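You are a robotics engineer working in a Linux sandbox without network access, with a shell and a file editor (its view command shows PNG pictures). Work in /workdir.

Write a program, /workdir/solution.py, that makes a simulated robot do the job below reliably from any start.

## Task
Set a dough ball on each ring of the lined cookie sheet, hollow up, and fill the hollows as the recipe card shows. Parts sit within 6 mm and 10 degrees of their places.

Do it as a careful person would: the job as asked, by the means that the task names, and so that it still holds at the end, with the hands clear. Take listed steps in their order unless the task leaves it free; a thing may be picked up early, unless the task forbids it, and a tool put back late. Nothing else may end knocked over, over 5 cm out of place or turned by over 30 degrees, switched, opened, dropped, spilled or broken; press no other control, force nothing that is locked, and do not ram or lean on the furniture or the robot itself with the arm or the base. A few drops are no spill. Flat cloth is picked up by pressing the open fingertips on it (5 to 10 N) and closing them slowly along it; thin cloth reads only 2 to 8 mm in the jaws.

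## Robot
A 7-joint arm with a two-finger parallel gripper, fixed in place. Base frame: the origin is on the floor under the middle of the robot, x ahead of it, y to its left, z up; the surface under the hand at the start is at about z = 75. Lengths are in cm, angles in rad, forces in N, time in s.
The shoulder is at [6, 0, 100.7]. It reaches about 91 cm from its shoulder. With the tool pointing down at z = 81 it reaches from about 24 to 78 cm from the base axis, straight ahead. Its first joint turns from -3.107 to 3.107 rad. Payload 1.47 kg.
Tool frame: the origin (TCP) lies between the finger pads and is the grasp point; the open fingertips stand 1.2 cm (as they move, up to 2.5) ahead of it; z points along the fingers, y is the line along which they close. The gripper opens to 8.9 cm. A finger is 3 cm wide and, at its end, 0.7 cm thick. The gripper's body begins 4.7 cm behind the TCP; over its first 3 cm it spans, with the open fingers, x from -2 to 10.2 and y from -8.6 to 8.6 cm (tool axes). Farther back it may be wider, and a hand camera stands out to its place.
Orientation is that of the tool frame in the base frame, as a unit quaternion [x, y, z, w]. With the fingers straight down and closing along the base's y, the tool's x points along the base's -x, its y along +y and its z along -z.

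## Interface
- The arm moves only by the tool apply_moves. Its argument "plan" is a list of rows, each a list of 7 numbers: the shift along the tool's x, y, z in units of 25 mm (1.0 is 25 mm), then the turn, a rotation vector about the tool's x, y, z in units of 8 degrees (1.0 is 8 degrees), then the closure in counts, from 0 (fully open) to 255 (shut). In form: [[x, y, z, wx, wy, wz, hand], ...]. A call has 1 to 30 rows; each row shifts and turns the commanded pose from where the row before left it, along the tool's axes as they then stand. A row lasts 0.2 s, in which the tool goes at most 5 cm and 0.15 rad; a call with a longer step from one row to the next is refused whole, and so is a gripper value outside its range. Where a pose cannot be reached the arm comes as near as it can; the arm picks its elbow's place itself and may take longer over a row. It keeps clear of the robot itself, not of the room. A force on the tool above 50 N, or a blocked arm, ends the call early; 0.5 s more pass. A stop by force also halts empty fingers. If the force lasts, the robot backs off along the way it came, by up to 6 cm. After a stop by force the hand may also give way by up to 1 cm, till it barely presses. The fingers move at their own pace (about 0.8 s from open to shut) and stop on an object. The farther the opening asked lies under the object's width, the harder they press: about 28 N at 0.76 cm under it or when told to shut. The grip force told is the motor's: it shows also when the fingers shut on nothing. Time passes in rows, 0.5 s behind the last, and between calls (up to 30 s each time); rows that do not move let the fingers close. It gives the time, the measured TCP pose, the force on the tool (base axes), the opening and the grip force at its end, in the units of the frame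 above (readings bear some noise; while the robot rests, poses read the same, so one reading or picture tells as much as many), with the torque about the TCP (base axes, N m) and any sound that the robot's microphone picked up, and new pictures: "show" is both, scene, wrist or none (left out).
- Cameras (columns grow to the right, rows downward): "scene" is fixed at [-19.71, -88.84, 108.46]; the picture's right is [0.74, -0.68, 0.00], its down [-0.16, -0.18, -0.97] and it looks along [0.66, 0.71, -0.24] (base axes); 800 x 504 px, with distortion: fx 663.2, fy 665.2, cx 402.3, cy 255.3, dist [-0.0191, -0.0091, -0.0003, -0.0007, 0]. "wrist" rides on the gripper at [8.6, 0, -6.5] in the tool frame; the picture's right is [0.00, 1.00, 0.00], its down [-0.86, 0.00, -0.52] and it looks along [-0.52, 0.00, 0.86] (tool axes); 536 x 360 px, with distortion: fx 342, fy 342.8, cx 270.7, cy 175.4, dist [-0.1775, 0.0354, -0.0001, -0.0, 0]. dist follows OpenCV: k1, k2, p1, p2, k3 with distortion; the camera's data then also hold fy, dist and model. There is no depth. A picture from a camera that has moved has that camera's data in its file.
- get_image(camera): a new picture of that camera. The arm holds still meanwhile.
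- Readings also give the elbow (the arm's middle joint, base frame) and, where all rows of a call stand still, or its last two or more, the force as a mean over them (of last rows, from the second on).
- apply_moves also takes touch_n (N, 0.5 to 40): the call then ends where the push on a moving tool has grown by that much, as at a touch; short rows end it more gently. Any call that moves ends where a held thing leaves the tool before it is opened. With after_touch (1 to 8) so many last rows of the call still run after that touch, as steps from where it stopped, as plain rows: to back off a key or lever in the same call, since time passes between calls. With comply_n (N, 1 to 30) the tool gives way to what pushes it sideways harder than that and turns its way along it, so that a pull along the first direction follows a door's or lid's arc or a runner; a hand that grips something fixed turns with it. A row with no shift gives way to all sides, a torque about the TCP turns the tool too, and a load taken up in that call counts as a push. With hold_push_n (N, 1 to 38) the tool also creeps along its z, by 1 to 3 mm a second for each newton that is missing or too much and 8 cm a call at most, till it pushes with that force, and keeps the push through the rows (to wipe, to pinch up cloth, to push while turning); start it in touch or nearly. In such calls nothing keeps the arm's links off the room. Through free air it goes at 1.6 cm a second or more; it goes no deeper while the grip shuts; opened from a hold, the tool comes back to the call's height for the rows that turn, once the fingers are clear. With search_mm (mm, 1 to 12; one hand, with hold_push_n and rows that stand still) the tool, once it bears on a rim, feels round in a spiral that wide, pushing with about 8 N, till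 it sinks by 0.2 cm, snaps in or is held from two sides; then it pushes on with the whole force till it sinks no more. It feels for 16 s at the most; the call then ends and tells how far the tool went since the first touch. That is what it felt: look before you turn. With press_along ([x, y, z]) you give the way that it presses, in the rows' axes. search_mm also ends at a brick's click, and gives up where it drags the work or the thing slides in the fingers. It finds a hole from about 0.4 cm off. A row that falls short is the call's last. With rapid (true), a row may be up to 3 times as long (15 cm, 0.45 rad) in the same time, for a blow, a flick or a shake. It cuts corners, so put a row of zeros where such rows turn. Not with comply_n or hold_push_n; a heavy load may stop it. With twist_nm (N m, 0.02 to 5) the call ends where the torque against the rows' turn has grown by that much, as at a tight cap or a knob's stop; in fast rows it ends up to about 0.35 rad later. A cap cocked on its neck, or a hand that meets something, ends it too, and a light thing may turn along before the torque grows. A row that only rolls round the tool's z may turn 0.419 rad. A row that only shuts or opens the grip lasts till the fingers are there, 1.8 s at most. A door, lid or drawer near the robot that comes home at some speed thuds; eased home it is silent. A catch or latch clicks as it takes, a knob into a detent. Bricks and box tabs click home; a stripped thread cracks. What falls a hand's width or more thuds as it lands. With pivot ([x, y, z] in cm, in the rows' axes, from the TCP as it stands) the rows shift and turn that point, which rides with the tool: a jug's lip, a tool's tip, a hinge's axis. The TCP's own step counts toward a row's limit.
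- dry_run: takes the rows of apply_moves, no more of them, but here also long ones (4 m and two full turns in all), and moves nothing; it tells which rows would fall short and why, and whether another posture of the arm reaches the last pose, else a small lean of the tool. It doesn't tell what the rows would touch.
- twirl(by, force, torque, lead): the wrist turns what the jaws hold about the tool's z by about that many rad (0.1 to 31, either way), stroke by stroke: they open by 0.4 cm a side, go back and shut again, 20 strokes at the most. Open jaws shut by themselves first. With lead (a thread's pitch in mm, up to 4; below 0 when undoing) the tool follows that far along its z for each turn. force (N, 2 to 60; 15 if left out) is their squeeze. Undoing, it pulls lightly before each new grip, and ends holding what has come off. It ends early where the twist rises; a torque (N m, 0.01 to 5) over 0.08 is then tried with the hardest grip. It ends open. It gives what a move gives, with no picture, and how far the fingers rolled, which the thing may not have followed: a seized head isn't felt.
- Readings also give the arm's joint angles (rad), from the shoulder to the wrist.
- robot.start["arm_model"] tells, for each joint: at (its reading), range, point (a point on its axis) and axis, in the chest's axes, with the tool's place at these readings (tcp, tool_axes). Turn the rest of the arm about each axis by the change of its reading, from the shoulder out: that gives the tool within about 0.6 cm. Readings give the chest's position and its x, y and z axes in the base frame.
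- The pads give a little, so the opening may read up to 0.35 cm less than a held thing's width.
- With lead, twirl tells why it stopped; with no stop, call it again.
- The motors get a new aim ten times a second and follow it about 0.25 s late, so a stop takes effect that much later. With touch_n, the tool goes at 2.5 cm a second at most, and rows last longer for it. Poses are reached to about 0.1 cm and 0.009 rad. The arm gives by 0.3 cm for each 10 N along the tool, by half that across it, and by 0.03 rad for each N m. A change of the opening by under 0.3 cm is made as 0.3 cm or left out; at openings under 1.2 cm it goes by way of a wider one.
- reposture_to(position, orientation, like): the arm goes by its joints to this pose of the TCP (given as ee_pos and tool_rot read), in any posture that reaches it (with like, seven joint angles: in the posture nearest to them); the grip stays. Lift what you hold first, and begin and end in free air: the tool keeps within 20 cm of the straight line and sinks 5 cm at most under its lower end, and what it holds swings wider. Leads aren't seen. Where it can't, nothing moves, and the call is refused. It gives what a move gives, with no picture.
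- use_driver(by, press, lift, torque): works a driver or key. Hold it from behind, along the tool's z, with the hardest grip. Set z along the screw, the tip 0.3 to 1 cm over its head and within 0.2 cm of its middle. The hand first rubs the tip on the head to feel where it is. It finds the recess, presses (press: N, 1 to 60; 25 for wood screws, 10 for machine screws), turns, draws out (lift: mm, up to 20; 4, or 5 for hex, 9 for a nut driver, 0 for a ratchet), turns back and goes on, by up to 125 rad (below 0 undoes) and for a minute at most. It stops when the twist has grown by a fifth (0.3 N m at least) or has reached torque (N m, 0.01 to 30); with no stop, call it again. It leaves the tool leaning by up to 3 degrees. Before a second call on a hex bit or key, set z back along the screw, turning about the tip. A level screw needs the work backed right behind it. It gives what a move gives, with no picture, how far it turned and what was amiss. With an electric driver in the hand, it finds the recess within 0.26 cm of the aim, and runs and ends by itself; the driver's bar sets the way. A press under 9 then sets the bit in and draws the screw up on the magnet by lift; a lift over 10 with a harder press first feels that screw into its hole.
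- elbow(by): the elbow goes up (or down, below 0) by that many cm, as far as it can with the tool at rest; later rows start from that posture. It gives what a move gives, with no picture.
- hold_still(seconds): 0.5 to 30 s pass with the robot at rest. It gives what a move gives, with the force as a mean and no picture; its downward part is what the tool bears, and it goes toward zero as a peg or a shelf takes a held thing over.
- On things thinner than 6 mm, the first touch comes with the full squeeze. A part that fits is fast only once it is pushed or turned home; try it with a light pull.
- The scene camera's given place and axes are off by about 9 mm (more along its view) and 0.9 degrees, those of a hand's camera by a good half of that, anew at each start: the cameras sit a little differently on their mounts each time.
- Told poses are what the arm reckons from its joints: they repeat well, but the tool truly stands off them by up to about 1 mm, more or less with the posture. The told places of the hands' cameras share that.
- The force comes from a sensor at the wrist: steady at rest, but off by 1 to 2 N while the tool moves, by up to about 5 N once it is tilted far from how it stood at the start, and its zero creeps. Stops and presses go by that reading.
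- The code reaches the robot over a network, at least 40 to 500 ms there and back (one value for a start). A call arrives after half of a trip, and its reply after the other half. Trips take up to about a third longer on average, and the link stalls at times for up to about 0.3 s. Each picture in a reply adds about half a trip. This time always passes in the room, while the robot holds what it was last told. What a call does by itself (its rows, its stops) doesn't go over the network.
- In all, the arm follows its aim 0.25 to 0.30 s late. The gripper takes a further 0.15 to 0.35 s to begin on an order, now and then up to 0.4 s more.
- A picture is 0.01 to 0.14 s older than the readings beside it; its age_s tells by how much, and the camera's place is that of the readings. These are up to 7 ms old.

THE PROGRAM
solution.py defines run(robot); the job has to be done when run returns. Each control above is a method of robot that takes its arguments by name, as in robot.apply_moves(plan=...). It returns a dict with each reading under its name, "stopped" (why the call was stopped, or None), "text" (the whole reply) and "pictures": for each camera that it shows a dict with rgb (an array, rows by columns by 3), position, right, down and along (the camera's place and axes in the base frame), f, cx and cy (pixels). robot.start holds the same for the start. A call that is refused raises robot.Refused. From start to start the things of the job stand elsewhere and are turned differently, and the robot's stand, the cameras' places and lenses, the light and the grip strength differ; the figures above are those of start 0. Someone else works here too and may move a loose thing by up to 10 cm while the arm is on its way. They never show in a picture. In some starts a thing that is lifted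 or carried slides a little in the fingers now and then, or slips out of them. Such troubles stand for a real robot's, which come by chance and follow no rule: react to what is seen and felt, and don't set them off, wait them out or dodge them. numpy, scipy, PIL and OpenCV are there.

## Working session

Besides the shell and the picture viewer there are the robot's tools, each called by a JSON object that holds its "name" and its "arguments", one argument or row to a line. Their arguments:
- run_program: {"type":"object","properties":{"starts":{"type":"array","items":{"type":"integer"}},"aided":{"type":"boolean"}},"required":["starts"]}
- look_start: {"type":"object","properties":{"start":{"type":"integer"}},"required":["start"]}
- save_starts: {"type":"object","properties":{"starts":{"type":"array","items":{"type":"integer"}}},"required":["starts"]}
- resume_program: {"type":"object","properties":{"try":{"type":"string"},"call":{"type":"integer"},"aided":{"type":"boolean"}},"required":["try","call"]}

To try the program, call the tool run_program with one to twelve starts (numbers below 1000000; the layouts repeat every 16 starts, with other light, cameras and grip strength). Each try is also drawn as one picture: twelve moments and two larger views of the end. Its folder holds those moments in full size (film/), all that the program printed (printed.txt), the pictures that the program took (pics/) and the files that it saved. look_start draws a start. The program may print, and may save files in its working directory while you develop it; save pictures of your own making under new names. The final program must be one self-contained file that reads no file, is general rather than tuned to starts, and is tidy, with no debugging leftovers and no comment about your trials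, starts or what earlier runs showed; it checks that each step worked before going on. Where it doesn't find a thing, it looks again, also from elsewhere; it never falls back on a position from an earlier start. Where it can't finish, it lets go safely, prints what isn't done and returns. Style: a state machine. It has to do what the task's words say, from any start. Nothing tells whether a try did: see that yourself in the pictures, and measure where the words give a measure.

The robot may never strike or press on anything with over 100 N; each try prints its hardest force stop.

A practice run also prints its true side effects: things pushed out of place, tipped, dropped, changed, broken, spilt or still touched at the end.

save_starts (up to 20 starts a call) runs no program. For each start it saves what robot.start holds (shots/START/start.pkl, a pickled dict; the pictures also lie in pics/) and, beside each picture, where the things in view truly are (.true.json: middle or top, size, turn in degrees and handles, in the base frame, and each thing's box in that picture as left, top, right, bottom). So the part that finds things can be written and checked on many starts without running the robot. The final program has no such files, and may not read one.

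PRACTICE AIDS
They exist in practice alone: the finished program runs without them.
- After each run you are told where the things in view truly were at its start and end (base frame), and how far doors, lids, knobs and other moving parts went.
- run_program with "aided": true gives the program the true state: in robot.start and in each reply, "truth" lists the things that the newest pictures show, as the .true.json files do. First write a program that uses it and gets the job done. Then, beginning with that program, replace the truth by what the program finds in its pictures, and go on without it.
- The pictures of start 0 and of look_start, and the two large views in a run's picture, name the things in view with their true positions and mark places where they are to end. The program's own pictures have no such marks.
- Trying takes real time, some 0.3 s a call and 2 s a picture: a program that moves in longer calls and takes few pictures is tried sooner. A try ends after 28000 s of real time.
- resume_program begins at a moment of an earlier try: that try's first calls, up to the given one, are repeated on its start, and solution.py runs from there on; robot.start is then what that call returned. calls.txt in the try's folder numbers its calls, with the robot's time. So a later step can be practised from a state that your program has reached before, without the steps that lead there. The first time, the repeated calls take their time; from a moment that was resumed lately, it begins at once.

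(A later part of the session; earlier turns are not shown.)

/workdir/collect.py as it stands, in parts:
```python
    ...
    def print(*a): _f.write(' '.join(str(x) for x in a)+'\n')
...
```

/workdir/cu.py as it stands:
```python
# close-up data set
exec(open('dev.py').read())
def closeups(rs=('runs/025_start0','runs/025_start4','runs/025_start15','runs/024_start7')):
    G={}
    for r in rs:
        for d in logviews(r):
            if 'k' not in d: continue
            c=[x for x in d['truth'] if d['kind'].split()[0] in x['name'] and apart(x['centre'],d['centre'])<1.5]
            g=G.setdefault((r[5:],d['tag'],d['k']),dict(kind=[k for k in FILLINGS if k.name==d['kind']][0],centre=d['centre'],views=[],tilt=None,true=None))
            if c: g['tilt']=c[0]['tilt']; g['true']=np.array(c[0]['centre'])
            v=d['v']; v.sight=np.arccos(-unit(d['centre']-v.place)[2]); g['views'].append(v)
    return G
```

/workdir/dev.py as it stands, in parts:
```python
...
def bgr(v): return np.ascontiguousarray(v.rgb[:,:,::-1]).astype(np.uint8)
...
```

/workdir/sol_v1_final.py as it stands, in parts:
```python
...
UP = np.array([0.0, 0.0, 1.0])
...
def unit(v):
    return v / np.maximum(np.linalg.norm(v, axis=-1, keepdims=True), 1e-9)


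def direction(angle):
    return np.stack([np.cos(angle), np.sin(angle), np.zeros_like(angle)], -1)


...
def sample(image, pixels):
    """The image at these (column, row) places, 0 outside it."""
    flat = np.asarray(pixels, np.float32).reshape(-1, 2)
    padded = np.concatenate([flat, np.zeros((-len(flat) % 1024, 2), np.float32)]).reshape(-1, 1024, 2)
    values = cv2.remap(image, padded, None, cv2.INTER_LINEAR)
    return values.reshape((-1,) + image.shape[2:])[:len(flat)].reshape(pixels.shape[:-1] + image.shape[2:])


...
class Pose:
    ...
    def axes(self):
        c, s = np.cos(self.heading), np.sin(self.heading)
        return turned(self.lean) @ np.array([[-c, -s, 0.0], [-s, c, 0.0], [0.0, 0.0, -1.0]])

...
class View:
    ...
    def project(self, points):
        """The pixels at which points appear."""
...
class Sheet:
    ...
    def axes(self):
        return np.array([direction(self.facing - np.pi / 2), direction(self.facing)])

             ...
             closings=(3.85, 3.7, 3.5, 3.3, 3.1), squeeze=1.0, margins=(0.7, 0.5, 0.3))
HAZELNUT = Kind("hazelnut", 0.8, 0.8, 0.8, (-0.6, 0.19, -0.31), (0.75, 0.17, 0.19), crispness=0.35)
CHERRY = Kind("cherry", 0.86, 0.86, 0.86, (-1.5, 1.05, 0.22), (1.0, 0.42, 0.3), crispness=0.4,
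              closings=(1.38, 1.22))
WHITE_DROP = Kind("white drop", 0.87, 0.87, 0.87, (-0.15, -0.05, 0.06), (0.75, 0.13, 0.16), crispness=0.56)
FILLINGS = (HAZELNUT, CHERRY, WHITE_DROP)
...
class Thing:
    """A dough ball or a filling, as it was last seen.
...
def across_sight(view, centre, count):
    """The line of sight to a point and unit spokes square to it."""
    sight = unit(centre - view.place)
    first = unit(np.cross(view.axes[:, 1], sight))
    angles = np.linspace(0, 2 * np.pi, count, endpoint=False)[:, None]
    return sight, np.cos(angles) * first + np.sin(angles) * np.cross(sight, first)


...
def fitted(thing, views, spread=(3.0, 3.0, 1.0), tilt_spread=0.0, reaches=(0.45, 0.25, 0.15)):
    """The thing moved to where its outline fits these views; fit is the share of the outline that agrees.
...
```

View /workdir/v.png

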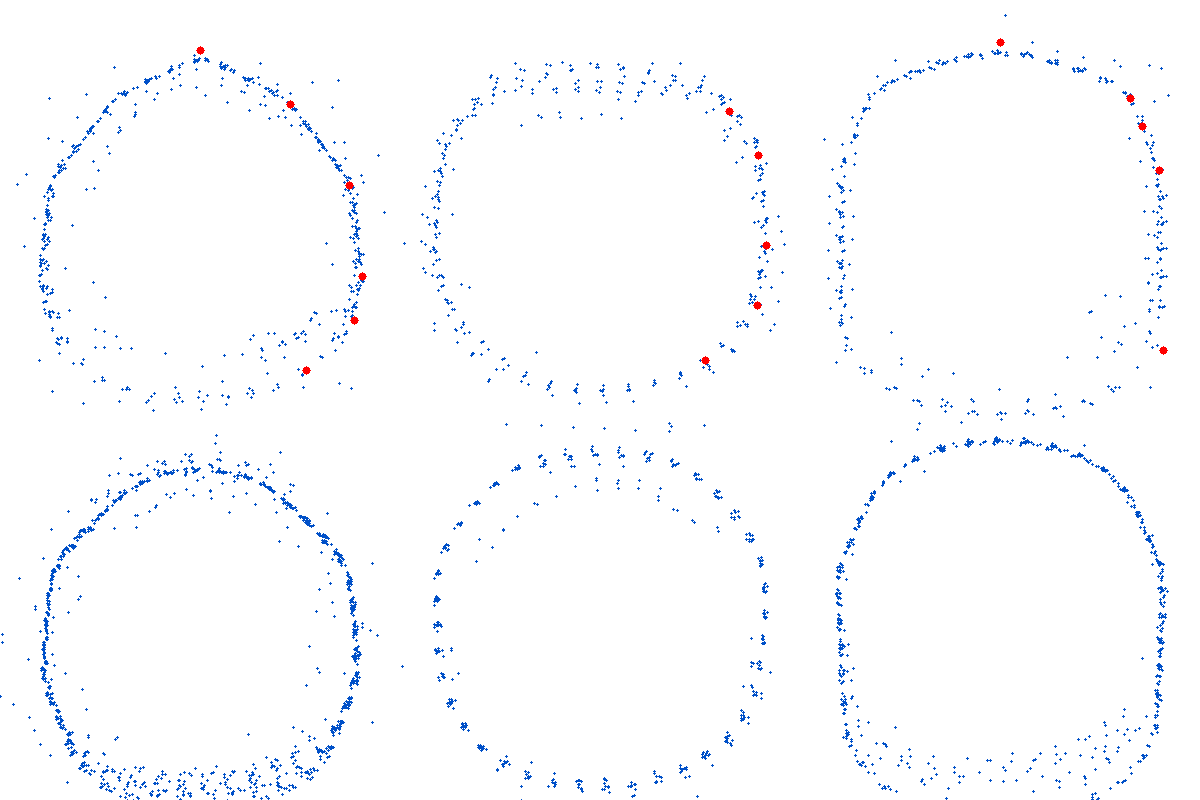

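```bash
cd /workdir && cat > ax.py <<'E'
exec(open('cu.py').read())
NS=48; RAD=np.arange(.35,1.4,.0125)
TH=np.linspace(0,2*np.pi,NS,endpoint=False); SP=np.c_[np.cos(TH),np.sin(TH)]
COS=SP@SP.T
OFF=np.array([(a,b) for a in np.arange(-.15,.151,.025) for b in np.arange(-.15,.151,.025) if np.hypot(a,b)<.16])
def edges(v,kind,c,inh,S0=.012):
    t=fitted(Thing(kind,c),[v],(1,1,.02),reaches=(.35,.25))
    s,sp=across_sight(v,t.centre,NS); D=np.linalg.norm(t.centre-v.place)
    P=sp[:,None]*RAD[:,None]; pix=v.project(t.centre+P)
    col=np.log(sample(v.rgb/v.liner,pix)+.04)
    sl=np.linalg.norm(ndimage.gaussian_filter1d(col,2.0,axis=1,order=1),axis=-1)
    e=sl/(sl+S0)*(sl/(ndimage.maximum_filter1d(sl,13,axis=1)+1e-9))**2
    ok=sample(v.free,pix)[:,20:60].min(1)>.99
    if inh:
        sn=np.hypot(s[0],s[1]); ok&=0.85*sp[:,2]/sn>-(0.2*sn-1.3*s[2]-.1)
    return dict(e=e,ok=ok,n=sp-.85/D*s,fit=t.fit,v=v,c=t.centre,sp=sp)
def radial(prof,n,axes):
    al=axes@n.T; ac=np.sqrt(np.maximum((n*n).sum(1)-al**2,0))
    h=(ac[...,None]*prof[:,0]+al[...,None]*prof[:,1]).max(-1)
    return np.min([np.roll(h,k,-1)/np.cos(2*np.pi*k/NS) for k in range(-6,7)],0)
def score(prof,S,axes):
    r=radial(prof,S['n'],axes)[:,None]+OFF@SP.T
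    i=np.clip(np.round((r-RAD[0])/.0125).astype(int),0,len(RAD)-1)
    return (S['e']*S['ok'][:,None])[np.arange(NS),i].sum(-1)
def draw(prof,S,axis,size=150):
    sc=score(prof,S,axis[None])[0]; r=radial(prof,S['n'],axis[None])[0]+OFF[sc.argmax()]@SP.T
    v=S['v']; c=v.project(S['c']); z=size/(2.6*v.focal[0]/np.linalg.norm(S['c']-v.place))
    M=np.array([[-z,0,size/2+z*c[0]],[0,-z,size/2+z*c[1]]]); im=cv2.warpAffine((255*(bgr(v)/255.)**.7).astype(np.uint8),M,(size,size),flags=cv2.INTER_CUBIC)
    for p,o in zip(v.project(S['c']+S['sp']*r[:,None]),S['ok']):
        q=(M@np.r_[p,1]).round().astype(int)
        if o: cv2.circle(im,tuple(q.tolist()),1,(0,255,0),-1)
    return im
E
cat > t.py <<'E'
exec(open('ax.py').read())
G=closeups()
init={'hazelnut':[(.45,-.85),(.76,-.55),(.79,-.3),(.74,.15),(.45,.56),(0,.85)],'cherry':[(.55,-.8),(.8,-.45),(.87,-.05),(.8,.4),(.45,.76),(0,.8)],'white drop':[(.81,-.75),(.8,.15),(.65,.5),(0,.76)]}
ims=[]
for kind in FILLINGS:
    SS=[]
    for key,g in G.items():
        if g['kind'] is kind and (g['tilt']==0 or (g['tilt'] is None and key[1]!='h' and g['centre'][2]>76.5)):
            SS+=[x for x in (edges(v,kind,g['centre'],key[1]=='h') for v in g['views'] if v.sight>.6) if x['fit']>.3]
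    p=np.array(init[kind.name],float); K=len(p); A=UP[None]
    for it in range(6):
        obs=[]
        for S in SS:
            o=OFF[score(p,S,A)[0].argmax()]; r=radial(p,S['n'],A)[0]+SP@o
            w=S['e']*np.exp(-.5*((RAD-r[:,None])/.06)**2); obs.append((RAD[w.argmax(1)],w.max(1)*S['ok'],o))
        def prof(x):
            q=p+x[:2*K].reshape(K,2); q[0,1]=p[0,1]; q[-1,0]=0; return q
        def err(x): return np.concatenate([(radial(prof(x),S['n'],A)[0]+SP@(o+d)-r)*np.sqrt(w) for S,(r,w,o),d in zip(SS,obs,x[2*K:].reshape(-1,2))]+[0.05*x[:2*K]])
        res=least_squares(err,np.zeros(2*K+2*len(SS)),loss='cauchy',f_scale=.02,max_nfev=10); p=prof(res.x)
    print(kind.name,len(SS),p.round(2).tolist(),np.median(np.abs(res.fun)))
    ims+=[draw(p,SS[i],UP) for i in np.linspace(0,len(SS)-1,20).astype(int)]
cv2.imwrite('v.png',np.vstack([np.hstack(ims[i:i+10]) for i in range(0,len(ims),10)]))
E
time python t.py
```

```text
hazelnut 48 [[0.08, -0.85], [0.73, -0.53], [0.8, -0.15], [0.73, 0.29], [0.46, 0.66], [0.0, 0.96]] 0.007165832868260854
cherry 22 [[0.44, -0.8], [0.75, -0.34], [0.81, -0.03], [0.79, 0.42], [0.56, 0.74], [0.0, 0.8]] 0.008127496964654703
white drop 30 [[0.86, -0.75], [0.81, 0.11], [0.63, 0.51], [0.0, 0.76]] 0.007861541789789202
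real	0m57.635s
user	1m10.406s
sys	0m0.776s
```

View /workdir/v.png

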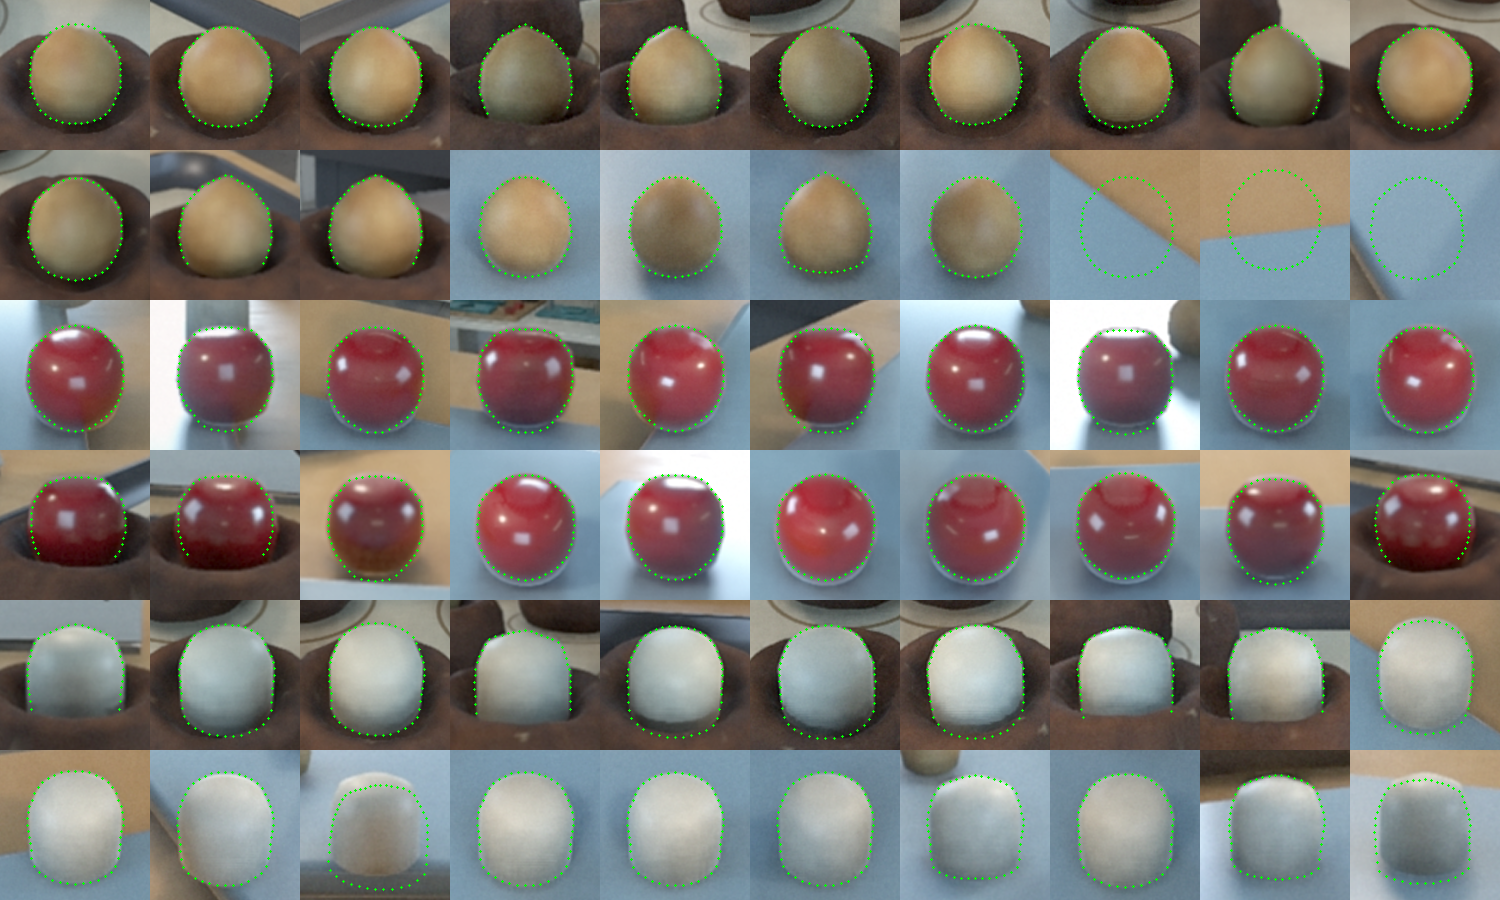

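```bash
cd /workdir && python - <<'E'
s=open('ax.py').read()
s=s.replace("col=np.log(sample(v.rgb/v.liner,pix)+.04)","col=sample(v.rgb/v.liner,pix)")
s=s.replace("order=1),axis=-1)\n","order=1),axis=-1)/(ndimage.gaussian_filter1d(col.mean(-1),10,axis=1)+.1)\n")
open('ax.py','w').write(s)
s=open('t.py').read()
s=s.replace("[(.45,-.85),(.76,-.55),(.79,-.3),(.74,.15),(.45,.56),(0,.85)]","[(0.46,-0.85),(0.73,-0.64),(0.79,-0.26),(0.73,0.18),(0.46,0.55),(0,0.85)]")
s=s.replace("[(.55,-.8),(.8,-.45),(.87,-.05),(.8,.4),(.45,.76),(0,.8)]","[(.5,-.8),(.79,-.42),(.87,0),(.81,.42),(.55,.76),(0,.8)]")
s=s.replace("q[-1,0]=0;","q[-1]=p[-1];").replace("if x['fit']>.3]","if x['fit']>.3 and key!=('024_start7','c',3)]").replace("range(6)","range(4)").replace("0.05*x","0.2*x")
open('t.py','w').write(s)
E
time python t.py
```

```text
hazelnut 42 [[0.36, -0.85], [0.76, -0.6], [0.81, -0.21], [0.73, 0.24], [0.41, 0.62], [0.0, 0.85]] 0.0057835625225653355
cherry 22 [[0.46, -0.8], [0.73, -0.37], [0.82, -0.05], [0.8, 0.43], [0.58, 0.75], [0.0, 0.8]] 0.00748701320947205
white drop 30 [[0.85, -0.75], [0.8, 0.12], [0.63, 0.52], [0.0, 0.76]] 0.00810776957863057
real	0m37.841s
user	0m45.983s
sys	0m0.778s
```

View /workdir/v.png

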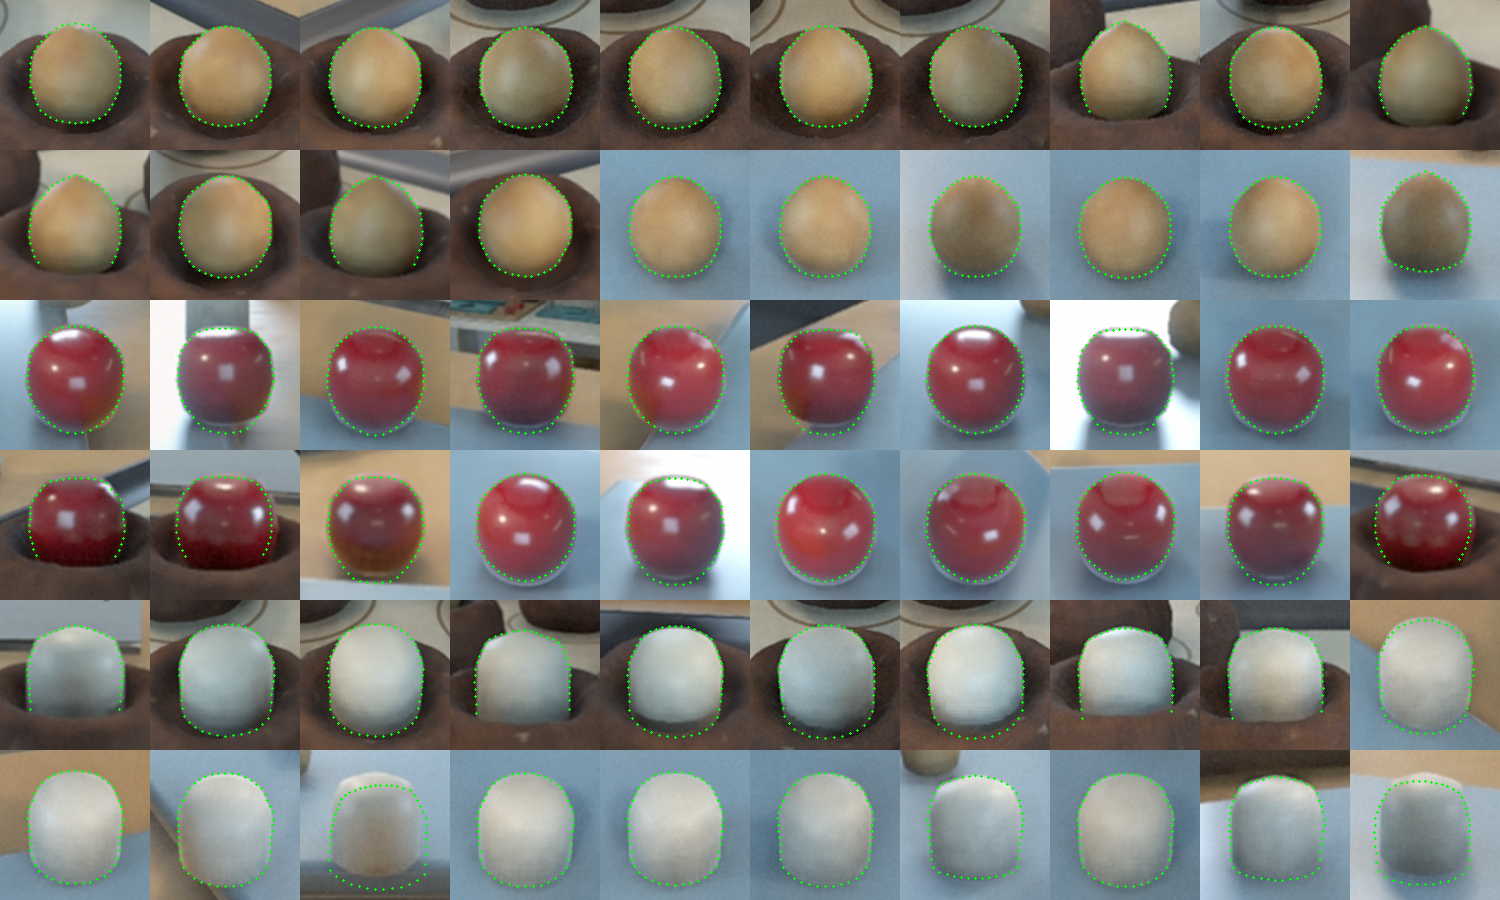

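```bash
cd /workdir && python - <<'E'
s=open('ax.py').read()
s=s.replace("    if inh:\n","    if kind is CHERRY: ok&=sp[:,2]/np.hypot(s[0],s[1])>-.3\n    if inh:\n")
open('ax.py','w').write(s)
E
cat > t.py <<'E'
exec(open('ax.py').read())
G=closeups(); kind=CHERRY; SS=[]
for key,g in G.items():
    if g['kind'] is kind and (g['tilt'] in(0,180) or (g['tilt'] is None and key[1]!='h' and g['centre'][2]>76.5)):
        SS+=[dict(x,A=UP[None]*(-1 if g['tilt']==180 else 1)) for x in (edges(v,kind,g['centre'],key[1]=='h') for v in g['views'] if v.sight>.6) if x['fit']>.3]
SS+=[S for S in SS if S['A'][0,2]<0]
p=np.array([(.55,-.8),(.8,-.42),(.87,0),(.81,.42),(.5,.78),(0,.8)]); K=len(p)
for it in range(5):
    obs=[]
    for S in SS:
        o=OFF[score(p,S,S['A'])[0].argmax()]; r=radial(p,S['n'],S['A'])[0]+SP@o
        w=S['e']*np.exp(-.5*((RAD-r[:,None])/.06)**2); obs.append((RAD[w.argmax(1)],w.max(1)*S['ok'],o))
    def prof(x):
        q=p+x[:2*K].reshape(K,2); q[0,1]=p[0,1]; q[-1]=p[-1]; q[-2,1]=.8; return q
    def err(x): return np.concatenate([(radial(prof(x),S['n'],S['A'])[0]+SP@(o+d)-r)*np.sqrt(w) for S,(r,w,o),d in zip(SS,obs,x[2*K:].reshape(-1,2))]+[0.1*x[:2*K]])
    res=least_squares(err,np.zeros(2*K+2*len(SS)),loss='cauchy',f_scale=.02,max_nfev=10); p=prof(res.x)
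print(kind.name,len(SS),p.round(2).tolist(),np.median(np.abs(res.fun)))
ims=[draw(p,S,S['A'][0]) for S in SS][:30]
for S in SS: print(int(S['A'][0,2]),round(S['v'].sight,1),(score(p,S,np.array([UP,-UP])).max(1)).round(1),end=' | ')
cv2.imwrite('v.png',np.vstack([np.hstack(ims[i:i+10]) for i in range(0,len(ims),10)]))
E
time python t.py
```

```text
cherry 38 [[0.6, -0.8], [0.83, -0.52], [0.81, 0.2], [0.79, 0.48], [0.54, 0.8], [0.0, 0.8]] 0.0023597830072826873
1 0.9 [20.4 18.5] | 1 1.2 [22.6 19.4] | 1 0.9 [18.6 11.2] | 1 1.2 [20.3 20.4] | 1 0.9 [18.7 14.7] | 1 1.2 [17.  19.5] | 1 0.9 [25.2 20.8] | 1 1.2 [18.1 14. ] | 1 0.9 [21.7 19.7] | 1 0.9 [20.1 18.5] | 1 0.9 [20.  18.7] | 1 1.2 [18.  19.5] | 1 1.2 [16.4 18.1] | -1 0.8 [19.1 20.3] | -1 1.2 [17.1 17.3] | -1 0.8 [19.2 18.8] | -1 1.2 [17.4 19.8] | -1 0.8 [17.5 20.7] | -1 1.2 [15.5 17.5] | -1 1.2 [16.7 18.4] | -1 1.2 [17.6 19.7] | 1 1.1 [22.5 21.9] | 1 0.8 [22.3 20.2] | 1 1.1 [22.7 20.9] | 1 0.8 [23. 19.] | 1 0.8 [19.8 19.1] | 1 0.8 [24.5 20.4] | 1 1.1 [19.9 22.4] | 1 1.1 [17.6 18. ] | 1 1.1 [16.5 14.9] | -1 0.8 [19.1 20.3] | -1 1.2 [17.1 17.3] | -1 0.8 [19.2 18.8] | -1 1.2 [17.4 19.8] | -1 0.8 [17.5 20.7] | -1 1.2 [15.5 17.5] | -1 1.2 [16.7 18.4] | -1 1.2 [17.6 19.7] | 
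real	0m21.504s
user	0m23.550s
sys	0m0.592s
```

View /workdir/v.png

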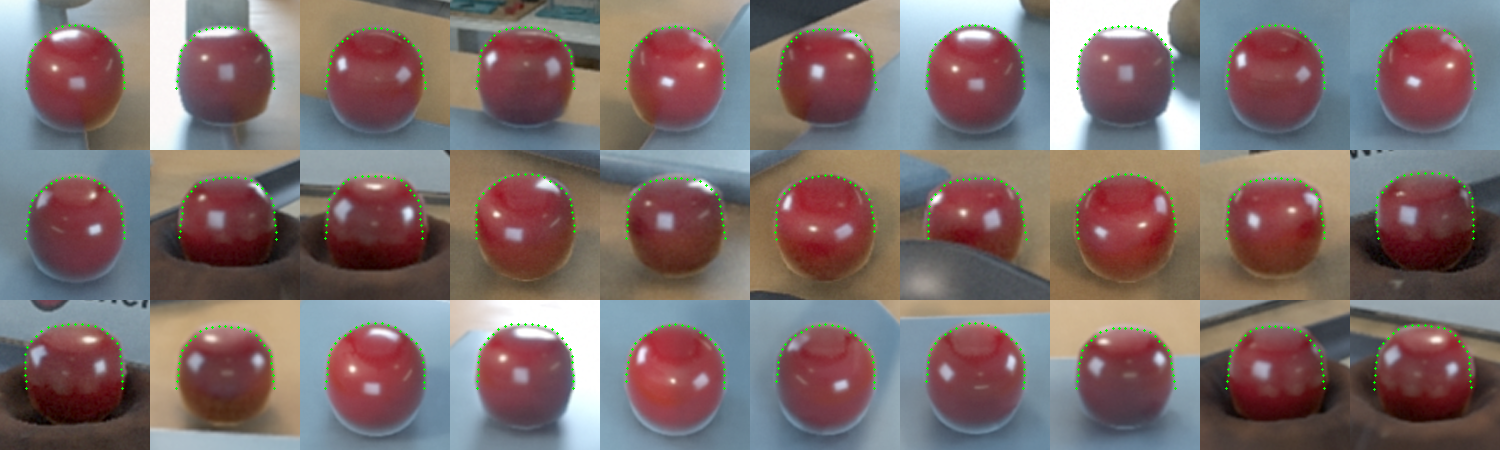

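```bash
cd /workdir && cat > t.py <<'E'
exec(open('ax.py').read())
G=closeups(); ims=[]
def big(v,c,size=250):
    c=fitted(Thing(CHERRY,c),[v],(1,1,.02)).centre
    p=v.project(c); z=size/(2.2*v.focal[0]/np.linalg.norm(c-v.place))
    M=np.array([[-z,0,size/2+z*p[0]],[0,-z,size/2+z*p[1]]]); return cv2.warpAffine((255*(bgr(v)/255.)**.7).astype(np.uint8),M,(size,size),flags=cv2.INTER_CUBIC)
for key in [('025_start0','p',0),('025_start0','p',1),('025_start4','p',1),('025_start15','p',1)]:
    g=G[key]; V=g['views']
    for v in ([v for v in V if v.sight<.5]*2)[:3]+([v for v in V if .5<v.sight<1]*2)[:3]:
        im=big(v,g['centre']); cv2.putText(im,'%s %s%d t%s'%(*key,g['tilt']),(2,12),0,.45,(0,255,255),1); ims.append(im)
cv2.imwrite('v.png',np.vstack([np.hstack(ims[i:i+6]) for i in range(0,len(ims),6)]))
E
time python t.py
```

```text
real	0m1.998s
user	0m1.344s
sys	0m0.499s
```

View /workdir/v.png

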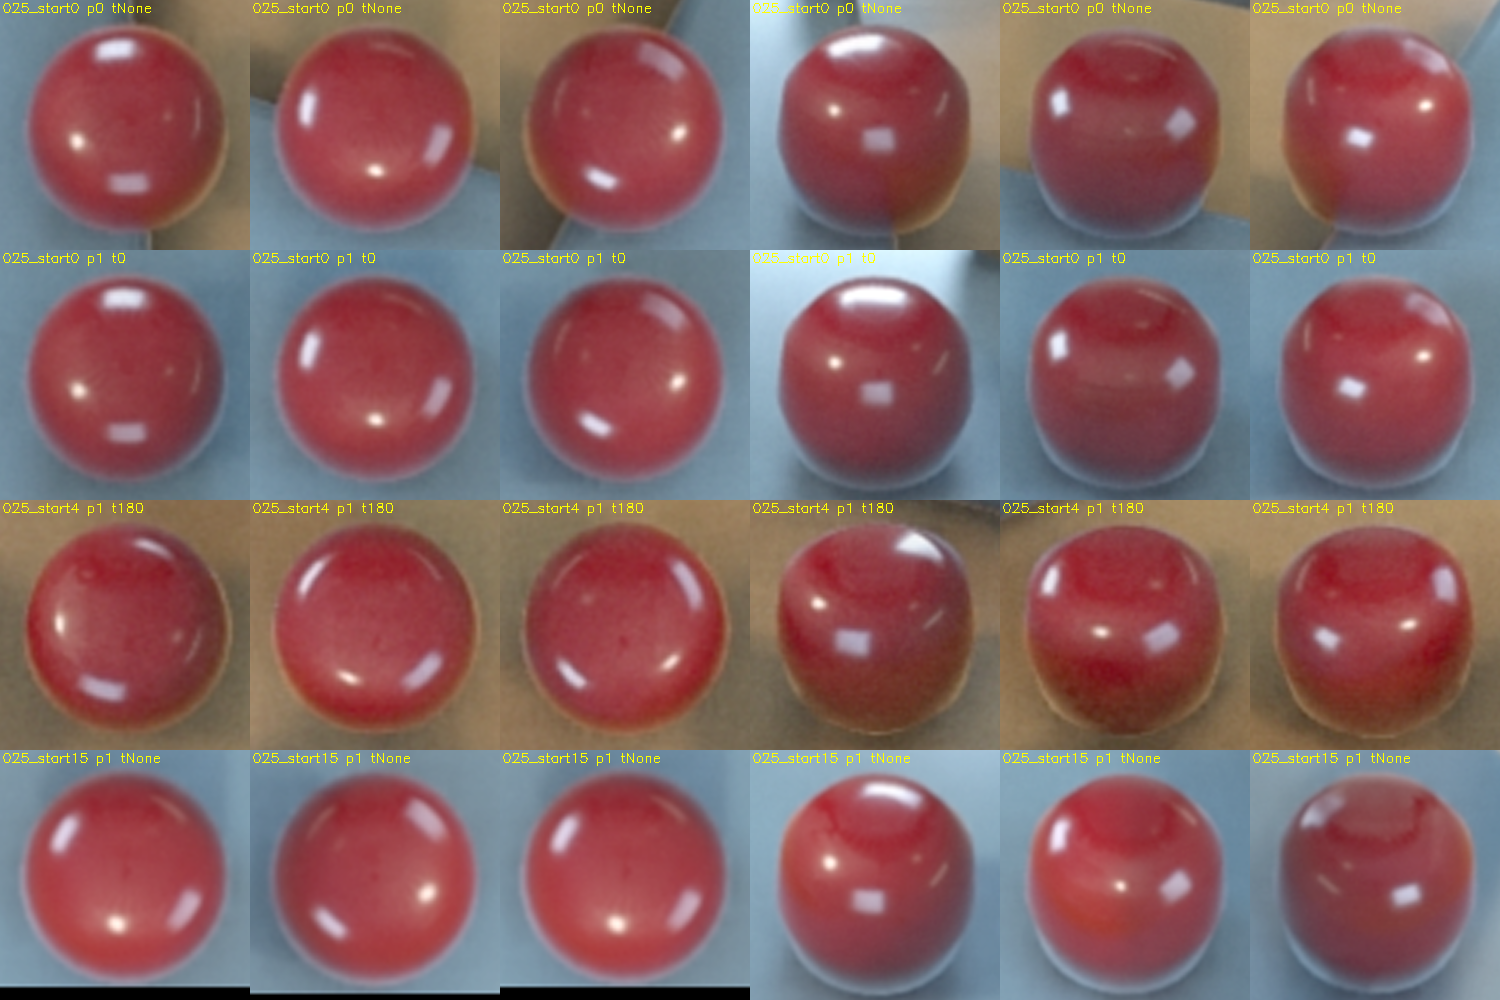

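```bash
cd /workdir && cat >> ax.py <<'E'
PROF={'hazelnut':[(.4,-.85),(.75,-.6),(.8,-.23),(.73,.22),(.42,.6),(0,.85)],'cherry':[(.6,-.8),(.8,-.52),(.85,0),(.78,.46),(.53,.8)],'white drop':[(.84,-.75),(.8,.12),(.63,.52),(0,.76)]}
PROF={k:np.array(v) for k,v in PROF.items()}
def sphere(step):
    out=[]
    for t in np.radians(np.arange(0,180.1,step)):
        n=max(1,int(round(2*np.pi*np.sin(t)/np.radians(step)))); a=np.arange(n)*2*np.pi/n
        out.append(direction(a)*np.sin(t)+UP*np.cos(t))
    return np.concatenate(out)
AX=sphere(7.5)
E
cat > t.py <<'E'
exec(open('ax.py').read())
G=closeups(); T=np.degrees(np.arccos(AX[:,2].clip(-1,1))); AZ=np.degrees(np.arctan2(AX[:,1],AX[:,0]))
for key,g in G.items():
    SS=[edges(v,g['kind'],g['centre'],key[1]=='h') for v in g['views'] if v.sight>.6]
    if not SS: continue
    sc=np.array([score(PROF[g['kind'].name],S,AX).max(1) for S in SS]); out=''
    sg=np.array([S['v'].sight for S in SS])
    for m in (sg>0,sg<1,sg>1):
        if m.any():
            s=sc[m].mean(0); i=s.argmax(); far=AX@AX[i]<.8
            out+=' | %d: t%3.0f az%4.0f s%4.1f up-%3.1f alt-%3.1f'%(m.sum(),T[i],AZ[i],s[i],s[i]-s[0],s[i]-s[far].max())
    print(key[0][-3:],key[1],key[2],g['kind'].name[0],'%4s'%g['tilt'],out)
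E
time python t.py
```

```text
rt0 p 0 c None  | 6: t  8 az -60 s17.9 up-0.2 alt-0.6 | 3: t 23 az -80 s18.9 up-1.2 alt-0.0 | 3: t180 az   0 s18.7 up-0.9 alt-0.7
rt0 p 1 c    0  | 5: t  0 az   0 s20.1 up-0.0 alt-0.6 | 4: t  8 az 120 s20.9 up-0.4 alt-0.5 | 1: t 68 az -74 s19.3 up-0.6 alt-0.0
rt0 h 0 h   97  | 2: t105 az   0 s22.2 up-7.3 alt-1.3 | 2: t105 az   0 s22.2 up-7.3 alt-1.3
rt0 h 1 c    0  | 2: t180 az   0 s20.3 up-3.8 alt-1.3 | 2: t180 az   0 s20.3 up-3.8 alt-1.3
rt0 h 2 w    0  | 1: t 75 az 172 s22.2 up-4.2 alt-0.7 | 1: t 75 az 172 s22.2 up-4.2 alt-0.7
rt0 h 3 w    0  | 6: t  0 az   0 s32.4 up-0.0 alt-8.1 | 4: t  0 az   0 s35.1 up-0.0 alt-7.4 | 2: t  0 az   0 s27.2 up-0.0 alt-5.3
rt0 h 4 h None  | 6: t  0 az   0 s32.3 up-0.0 alt-8.9 | 4: t  0 az   0 s37.6 up-0.0 alt-10.4 | 2: t  0 az   0 s21.8 up-0.0 alt-2.2
rt0 h 5 h None  | 6: t105 az -70 s24.5 up-1.1 alt-0.5 | 4: t105 az -70 s27.7 up-2.6 alt-0.6 | 2: t128 az -47 s21.1 up-1.3 alt-0.1
rt0 h 6 w None  | 6: t  8 az 180 s24.5 up-1.5 alt-1.9 | 3: t  8 az 180 s29.7 up-2.2 alt-1.9 | 3: t  8 az 120 s19.9 up-1.4 alt-0.6
rt0 h 7 w None  | 6: t  0 az   0 s29.9 up-0.0 alt-6.4 | 3: t  0 az   0 s32.6 up-0.0 alt-4.8 | 3: t  0 az   0 s27.1 up-0.0 alt-6.6
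rt0 h 8 c None  | 6: t172 az 120 s18.7 up-0.5 alt-0.4 | 3: t172 az -60 s19.4 up-1.8 alt-1.2 | 3: t  8 az-120 s19.1 up-0.2 alt-0.2
rt0 h 9 h    0  | 6: t  0 az   0 s29.9 up-0.0 alt-7.2 | 3: t  0 az   0 s35.9 up-0.0 alt-8.5 | 3: t  0 az   0 s23.9 up-0.0 alt-3.0
rt4 p 0 c None  | 5: t150 az 150 s 9.8 up-0.9 alt-0.2 | 3: t135 az 148 s12.3 up-1.2 alt-0.2 | 2: t142 az -99 s 7.0 up-1.3 alt-0.2
rt4 p 1 c  180  | 6: t172 az  60 s18.0 up-1.3 alt-0.4 | 3: t172 az   0 s18.9 up-1.4 alt-1.2 | 3: t 23 az 180 s17.6 up-1.8 alt-0.1
rt4 h 0 h None  | 2: t  0 az   0 s28.4 up-0.0 alt-6.7 | 2: t  0 az   0 s28.4 up-0.0 alt-6.7
rt4 h 1 c  180  | 2: t172 az 120 s19.5 up-1.5 alt-1.3 | 2: t172 az 120 s19.5 up-1.5 alt-1.3
rt4 h 2 w None  | 2: t  0 az   0 s28.1 up-0.0 alt-6.7 | 2: t  0 az   0 s28.1 up-0.0 alt-6.7
rt4 h 3 w    0  | 6: t  0 az   0 s30.3 up-0.0 alt-7.3 | 3: t  0 az   0 s32.4 up-0.0 alt-5.1 | 3: t  0 az   0 s28.3 up-0.0 alt-7.5
rt4 h 4 h    0  | 6: t  0 az   0 s34.1 up-0.0 alt-9.7 | 4: t  0 az   0 s36.8 up-0.0 alt-10.7 | 2: t  0 az   0 s28.8 up-0.0 alt-5.4
rt4 h 5 h    0  | 6: t  0 az   0 s33.6 up-0.0 alt-10.0 | 4: t  0 az   0 s35.8 up-0.0 alt-10.0 | 2: t  0 az   0 s29.1 up-0.0 alt-7.6
rt4 h 6 w None  | 6: t  0 az   0 s32.3 up-0.0 alt-7.7 | 4: t  0 az   0 s34.1 up-0.0 alt-7.6 | 2: t  0 az   0 s28.6 up-0.0 alt-5.8
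rt4 h 7 w   92  | 6: t 90 az  68 s23.6 up-5.9 alt-2.2 | 3: t 90 az  60 s26.5 up-6.1 alt-1.8 | 3: t 90 az  68 s21.8 up-6.7 alt-0.8
rt4 h 8 c None  | 6: t 82 az -45 s17.1 up-2.0 alt-0.3 | 3: t142 az-112 s16.7 up-2.0 alt-0.3 | 3: t 82 az -45 s17.9 up-2.2 alt-0.0
rt4 h 9 h None  | 6: t  0 az   0 s31.0 up-0.0 alt-9.4 | 3: t  0 az   0 s35.9 up-0.0 alt-8.5 | 3: t  0 az   0 s26.1 up-0.0 alt-6.4
t15 p 0 c    0  | 1: t  8 az  60 s21.6 up-1.9 alt-0.0 | 1: t  8 az  60 s21.6 up-1.9 alt-0.0
t15 p 1 c None  | 6: t  0 az   0 s20.7 up-0.0 alt-0.2 | 4: t  8 az -60 s21.1 up-0.3 alt-0.8 | 2: t172 az -60 s21.7 up-1.0 alt-0.7
t15 h 0 h None  | 2: t  0 az   0 s27.3 up-0.0 alt-4.6 | 2: t  0 az   0 s27.3 up-0.0 alt-4.6
t15 h 1 c    0  | 2: t 75 az-164 s18.7 up-1.8 alt-0.6 | 2: t 75 az-164 s18.7 up-1.8 alt-0.6
t15 h 2 w None  | 2: t  0 az   0 s26.8 up-0.0 alt-3.0 | 2: t  0 az   0 s26.8 up-0.0 alt-3.0
t15 h 3 w   92  | 6: t 90 az -22 s28.8 up-9.1 alt-6.5 | 3: t 98 az -22 s32.2 up-11.0 alt-6.5 | 3: t 90 az -22 s26.0 up-7.8 alt-4.4
t15 h 4 h None  | 6: t  0 az   0 s31.2 up-0.0 alt-7.0 | 3: t  0 az   0 s36.7 up-0.0 alt-9.1 | 3: t  8 az   0 s25.8 up-0.1 alt-3.5
t15 h 5 h    0  | 6: t  0 az   0 s33.5 up-0.0 alt-8.1 | 4: t  0 az   0 s36.6 up-0.0 alt-9.0 | 2: t  0 az   0 s27.3 up-0.0 alt-3.3
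t15 h 6 w  180  | 6: t172 az 180 s25.9 up-9.3 alt-5.5 | 4: t172 az 180 s30.2 up-13.7 alt-7.7 | 2: t 98 az -75 s20.4 up-3.7 alt-0.3
t15 h 7 w None  | 6: t  0 az   0 s29.9 up-0.0 alt-4.8 | 3: t  0 az   0 s32.7 up-0.0 alt-3.1 | 3: t  0 az   0 s27.0 up-0.0 alt-3.7
t15 h 8 c None  | 6: t180 az   0 s19.3 up-0.4 alt-0.4 | 3: t 68 az  98 s17.8 up-1.5 alt-0.1 | 3: t180 az   0 s21.9 up-0.4 alt-0.4
t15 h 9 h    0  | 6: t  0 az   0 s30.0 up-0.0 alt-5.0 | 3: t  0 az   0 s34.4 up-0.0 alt-6.5 | 3: t  0 az   0 s25.5 up-0.0 alt-3.4
rt7 c 0 h None  | 6: t  0 az   0 s35.2 up-0.0 alt-8.3 | 4: t  0 az   0 s36.0 up-0.0 alt-8.4 | 2: t  0 az   0 s33.6 up-0.0 alt-5.9
rt7 c 1 h None  | 6: t  0 az   0 s36.1 up-0.0 alt-9.3 | 4: t  0 az   0 s36.4 up-0.0 alt-8.7 | 2: t  0 az   0 s35.5 up-0.0 alt-7.3
rt7 c 2 w None  | 6: t  0 az   0 s25.9 up-0.0 alt-4.8 | 4: t  0 az   0 s30.3 up-0.0 alt-8.0 | 2: t 52 az-142 s22.2 up-5.0 alt-0.1
rt7 c 3 h None  | 6: t 75 az -63 s10.6 up-0.7 alt-0.1 | 4: t 30 az -45 s 9.4 up-0.7 alt-0.2 | 2: t 82 az -75 s14.2 up-2.1 alt-0.1
rt7 c 4 c   79  | 6: t 82 az -22 s19.5 up-1.6 alt-0.1 | 3: t172 az -60 s20.0 up-1.7 alt-0.5 | 3: t 75 az -23 s20.3 up-2.8 alt-0.1
rt7 c 5 w None  | 6: t  0 az   0 s27.6 up-0.0 alt-5.7 | 4: t  0 az   0 s29.6 up-0.0 alt-6.5 | 2: t  8 az-120 s25.8 up-2.0 alt-1.7
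rt7 c 6 c None  | 2: t 23 az-120 s21.7 up-4.9 alt-0.4 | 1: t 30 az-135 s23.6 up-5.9 alt-0.0 | 1: t 90 az   7 s21.3 up-5.3 alt-0.8
rt7 c 8 w    0  | 5: t  0 az   0 s27.3 up-0.0 alt-5.8 | 3: t  0 az   0 s29.3 up-0.0 alt-8.0 | 2: t  8 az-120 s24.7 up-0.4 alt-1.5
real	0m19.373s
user	0m14.873s
sys	0m2.902s
```

```bash
cd /workdir && cat > t.py <<'E'
exec(open('ax.py').read())
G=closeups(); ims=[]
def big(v,c,size=165):
    c=fitted(Thing(CHERRY,c),[v],(1,1,.02)).centre
    p=v.project(c); z=size/(2.5*v.focal[0]/np.linalg.norm(c-v.place))
    M=np.array([[-z,0,size/2+z*p[0]],[0,-z,size/2+z*p[1]]]); rgb=cv2.warpAffine(v.rgb/v.liner,M,(size,size),flags=cv2.INTER_CUBIC)
    a=(255*np.clip(rgb[...,::-1]*.8,0,1)**.6).astype(np.uint8)
    b=np.clip((rgb[...,0]-rgb[...,1:].mean(-1))*500+40,0,255).astype(np.uint8)
    return np.vstack([a,np.dstack([b]*3)])
for key in [('025_start0','h',8),('025_start4','h',8),('025_start15','h',8),('025_start0','p',1),('025_start4','p',1),('024_start7','c',4)]:
    g=G[key]; V=g['views']
    for v in ([v for v in V if .5<v.sight<1]*2)[:3]+([v for v in V if v.sight>1]*2)[:1]:
        im=big(v,g['centre']); cv2.putText(im,'%s %s%d t%s'%(*key,g['tilt']),(2,12),0,.4,(0,255,255),1); ims.append(im)
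cv2.imwrite('v.png',np.vstack([np.hstack(ims[i:i+8]) for i in range(0,len(ims),8)]))
E
time python t.py
```

```text
real	0m2.234s
user	0m1.427s
sys	0m0.601s
```

View /workdir/v.png

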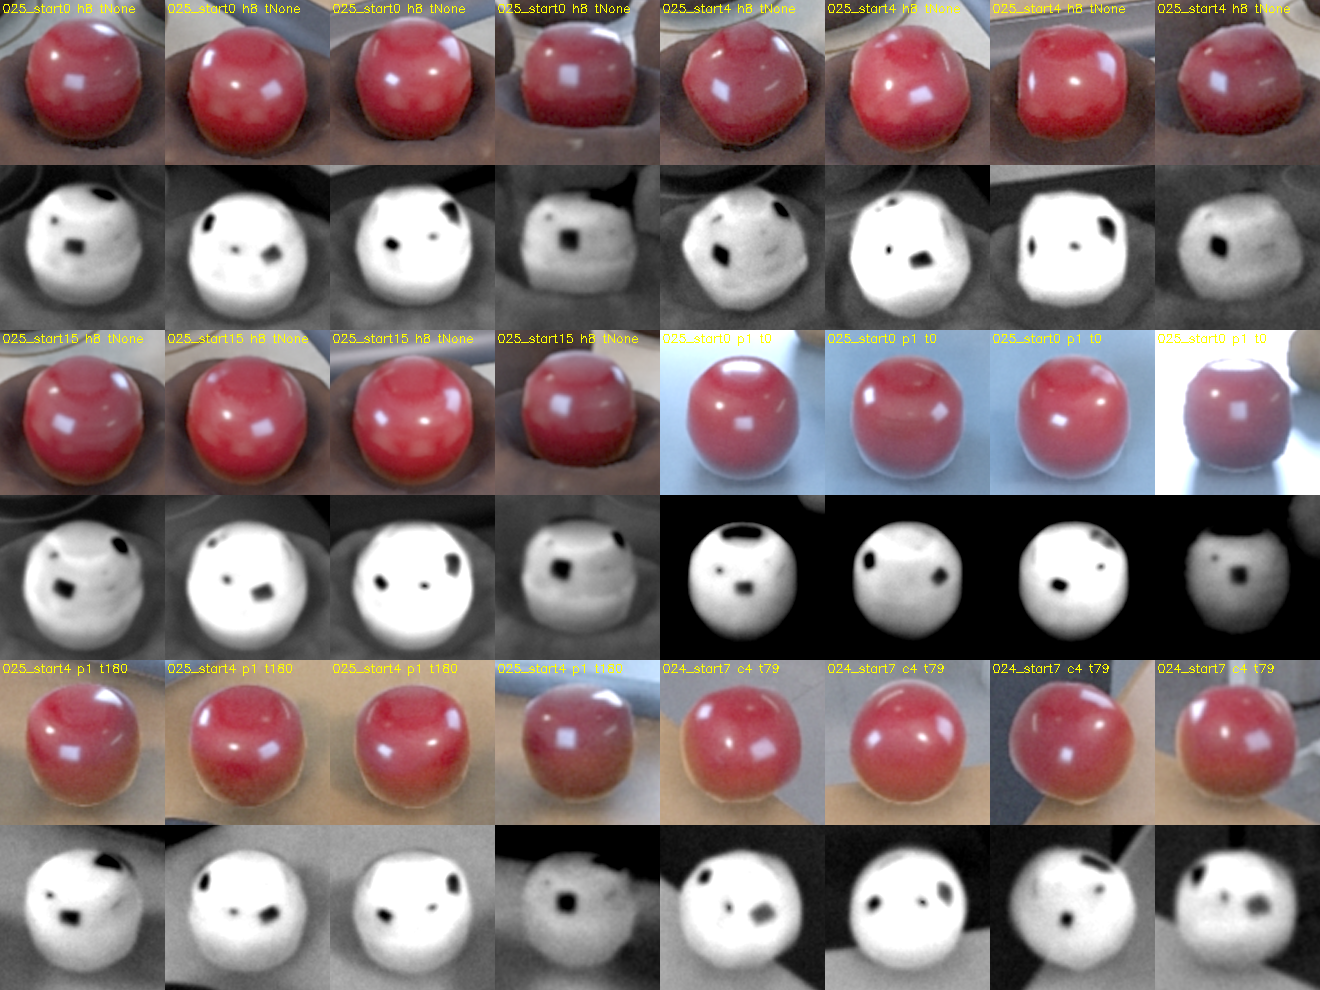

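```bash
cd /workdir && python - <<'E'
s=open('ax.py').read()
s=s.replace("    if kind is CHERRY: ok&=sp[:,2]/np.hypot(s[0],s[1])>-.3\n","")
s=s.replace("    e=sl/(sl+S0)","    if kind is CHERRY: sl=np.maximum(-ndimage.gaussian_filter1d(col@[1,-.5,-.5],2.0,axis=1,order=1),0)/(ndimage.gaussian_filter1d(col.mean(-1),10,axis=1)+.1)\n    e=sl/(sl+S0)")
open('ax.py','w').write(s)
E
cat > t2.py <<'E'
exec(open('ax.py').read())
G=closeups(); kind=CHERRY; GS=[]
p=np.array([(.62,-.8),(.82,-.5),(.86,0),(.76,.46),(.5,.8)]); K=len(p)
for key,g in G.items():
    if g['kind'] is kind and key[1]=='h':
        SS=[edges(v,kind,g['centre'],True) for v in g['views']]
        A=AX[np.sum([score(p,S,AX).max(1) for S in SS],0).argmax()] if key==('025_start4','h',8) else UP*(-1 if g['tilt']==180 else 1)
        print(key,A); GS+=[dict(S,A=A,free=key==('025_start4','h',8)) for S in SS]
SS=GS
for it in range(5):
    obs=[]
    for S in SS:
        o=OFF[score(p,S,S['A'][None])[0].argmax()]; r=radial(p,S['n'],S['A'][None])[0]+SP@o
        w=S['e']*np.exp(-.5*((RAD-r[:,None])/.07)**2); obs.append((RAD[w.argmax(1)],w.max(1)*S['ok'],o))
    def prof(x): return p+x[:2*K].reshape(K,2)
    def ax(S,x): return unit(S['A']+S['free']*x[-3:])
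    def err(x): return np.concatenate([(radial(prof(x),S['n'],ax(S,x)[None])[0]+SP@(o+d)-r)*np.sqrt(w) for S,(r,w,o),d in zip(SS,obs,x[2*K:-3].reshape(-1,2))]+[0.1*x[:2*K],.01*x[-3:]])
    res=least_squares(err,np.zeros(2*K+2*len(SS)+3),loss='cauchy',f_scale=.025,max_nfev=10); p=prof(res.x); p[:,1]-=(p[0,1]+p[-1,1])/2
    for S in SS: S['A']=ax(S,res.x)
print(kind.name,len(SS),p.round(2).tolist(),np.median(np.abs(res.fun)))
ims=[draw(p,S,S['A']) for S in SS][:30]
for S in SS: print(S['A'][2].round(2),round(S['v'].sight,1),(score(p,S,np.array([S['A'],-S['A']])).max(1)).round(1),end=' | ')
while len(ims)%8: ims.append(ims[0]*0)
cv2.imwrite('v.png',np.vstack([np.hstack(ims[i:i+8]) for i in range(0,len(ims),8)]))
E
time python t2.py
```

```text
('025_start0', 'h', 1) [0. 0. 1.]
('025_start0', 'h', 8) [0. 0. 1.]
('025_start4', 'h', 1) [-0. -0. -1.]
('025_start4', 'h', 8) [ 0.701 -0.701  0.131]
('025_start15', 'h', 1) [0. 0. 1.]
('025_start15', 'h', 8) [0. 0. 1.]
cherry 24 [[0.55, -0.71], [0.77, -0.47], [0.87, 0.01], [0.78, 0.49], [0.62, 0.71]] 0.0070839953809292144
1.0 1.2 [17.4 16.6] | 1.0 1.2 [22.1 23.2] | 1.0 0.9 [35.  35.2] | 1.0 1.2 [22.4 22.2] | 1.0 0.9 [35.6 34.5] | 1.0 1.2 [27.9 27.4] | 1.0 0.9 [34.6 34.3] | 1.0 1.2 [25.5 24.3] | -1.0 1.2 [25.7 25.6] | -1.0 1.2 [26.7 26.6] | 0.2 0.8 [32.1 28.6] | 0.2 1.2 [23.8 24.4] | 0.2 0.8 [35.4 36. ] | 0.2 1.2 [25.2 25.9] | 0.2 0.8 [39.3 39.2] | 0.2 1.2 [28.2 27.1] | 1.0 1.1 [23.7 23.4] | 1.0 1.1 [24.2 24.6] | 1.0 0.8 [34.9 33.1] | 1.0 1.1 [25.5 24.6] | 1.0 0.7 [37.9 37.1] | 1.0 1.1 [26.  26.3] | 1.0 0.8 [38.2 36.3] | 1.0 1.1 [29.1 28.3] | 
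real	0m13.084s
user	0m16.087s
sys	0m0.856s
```

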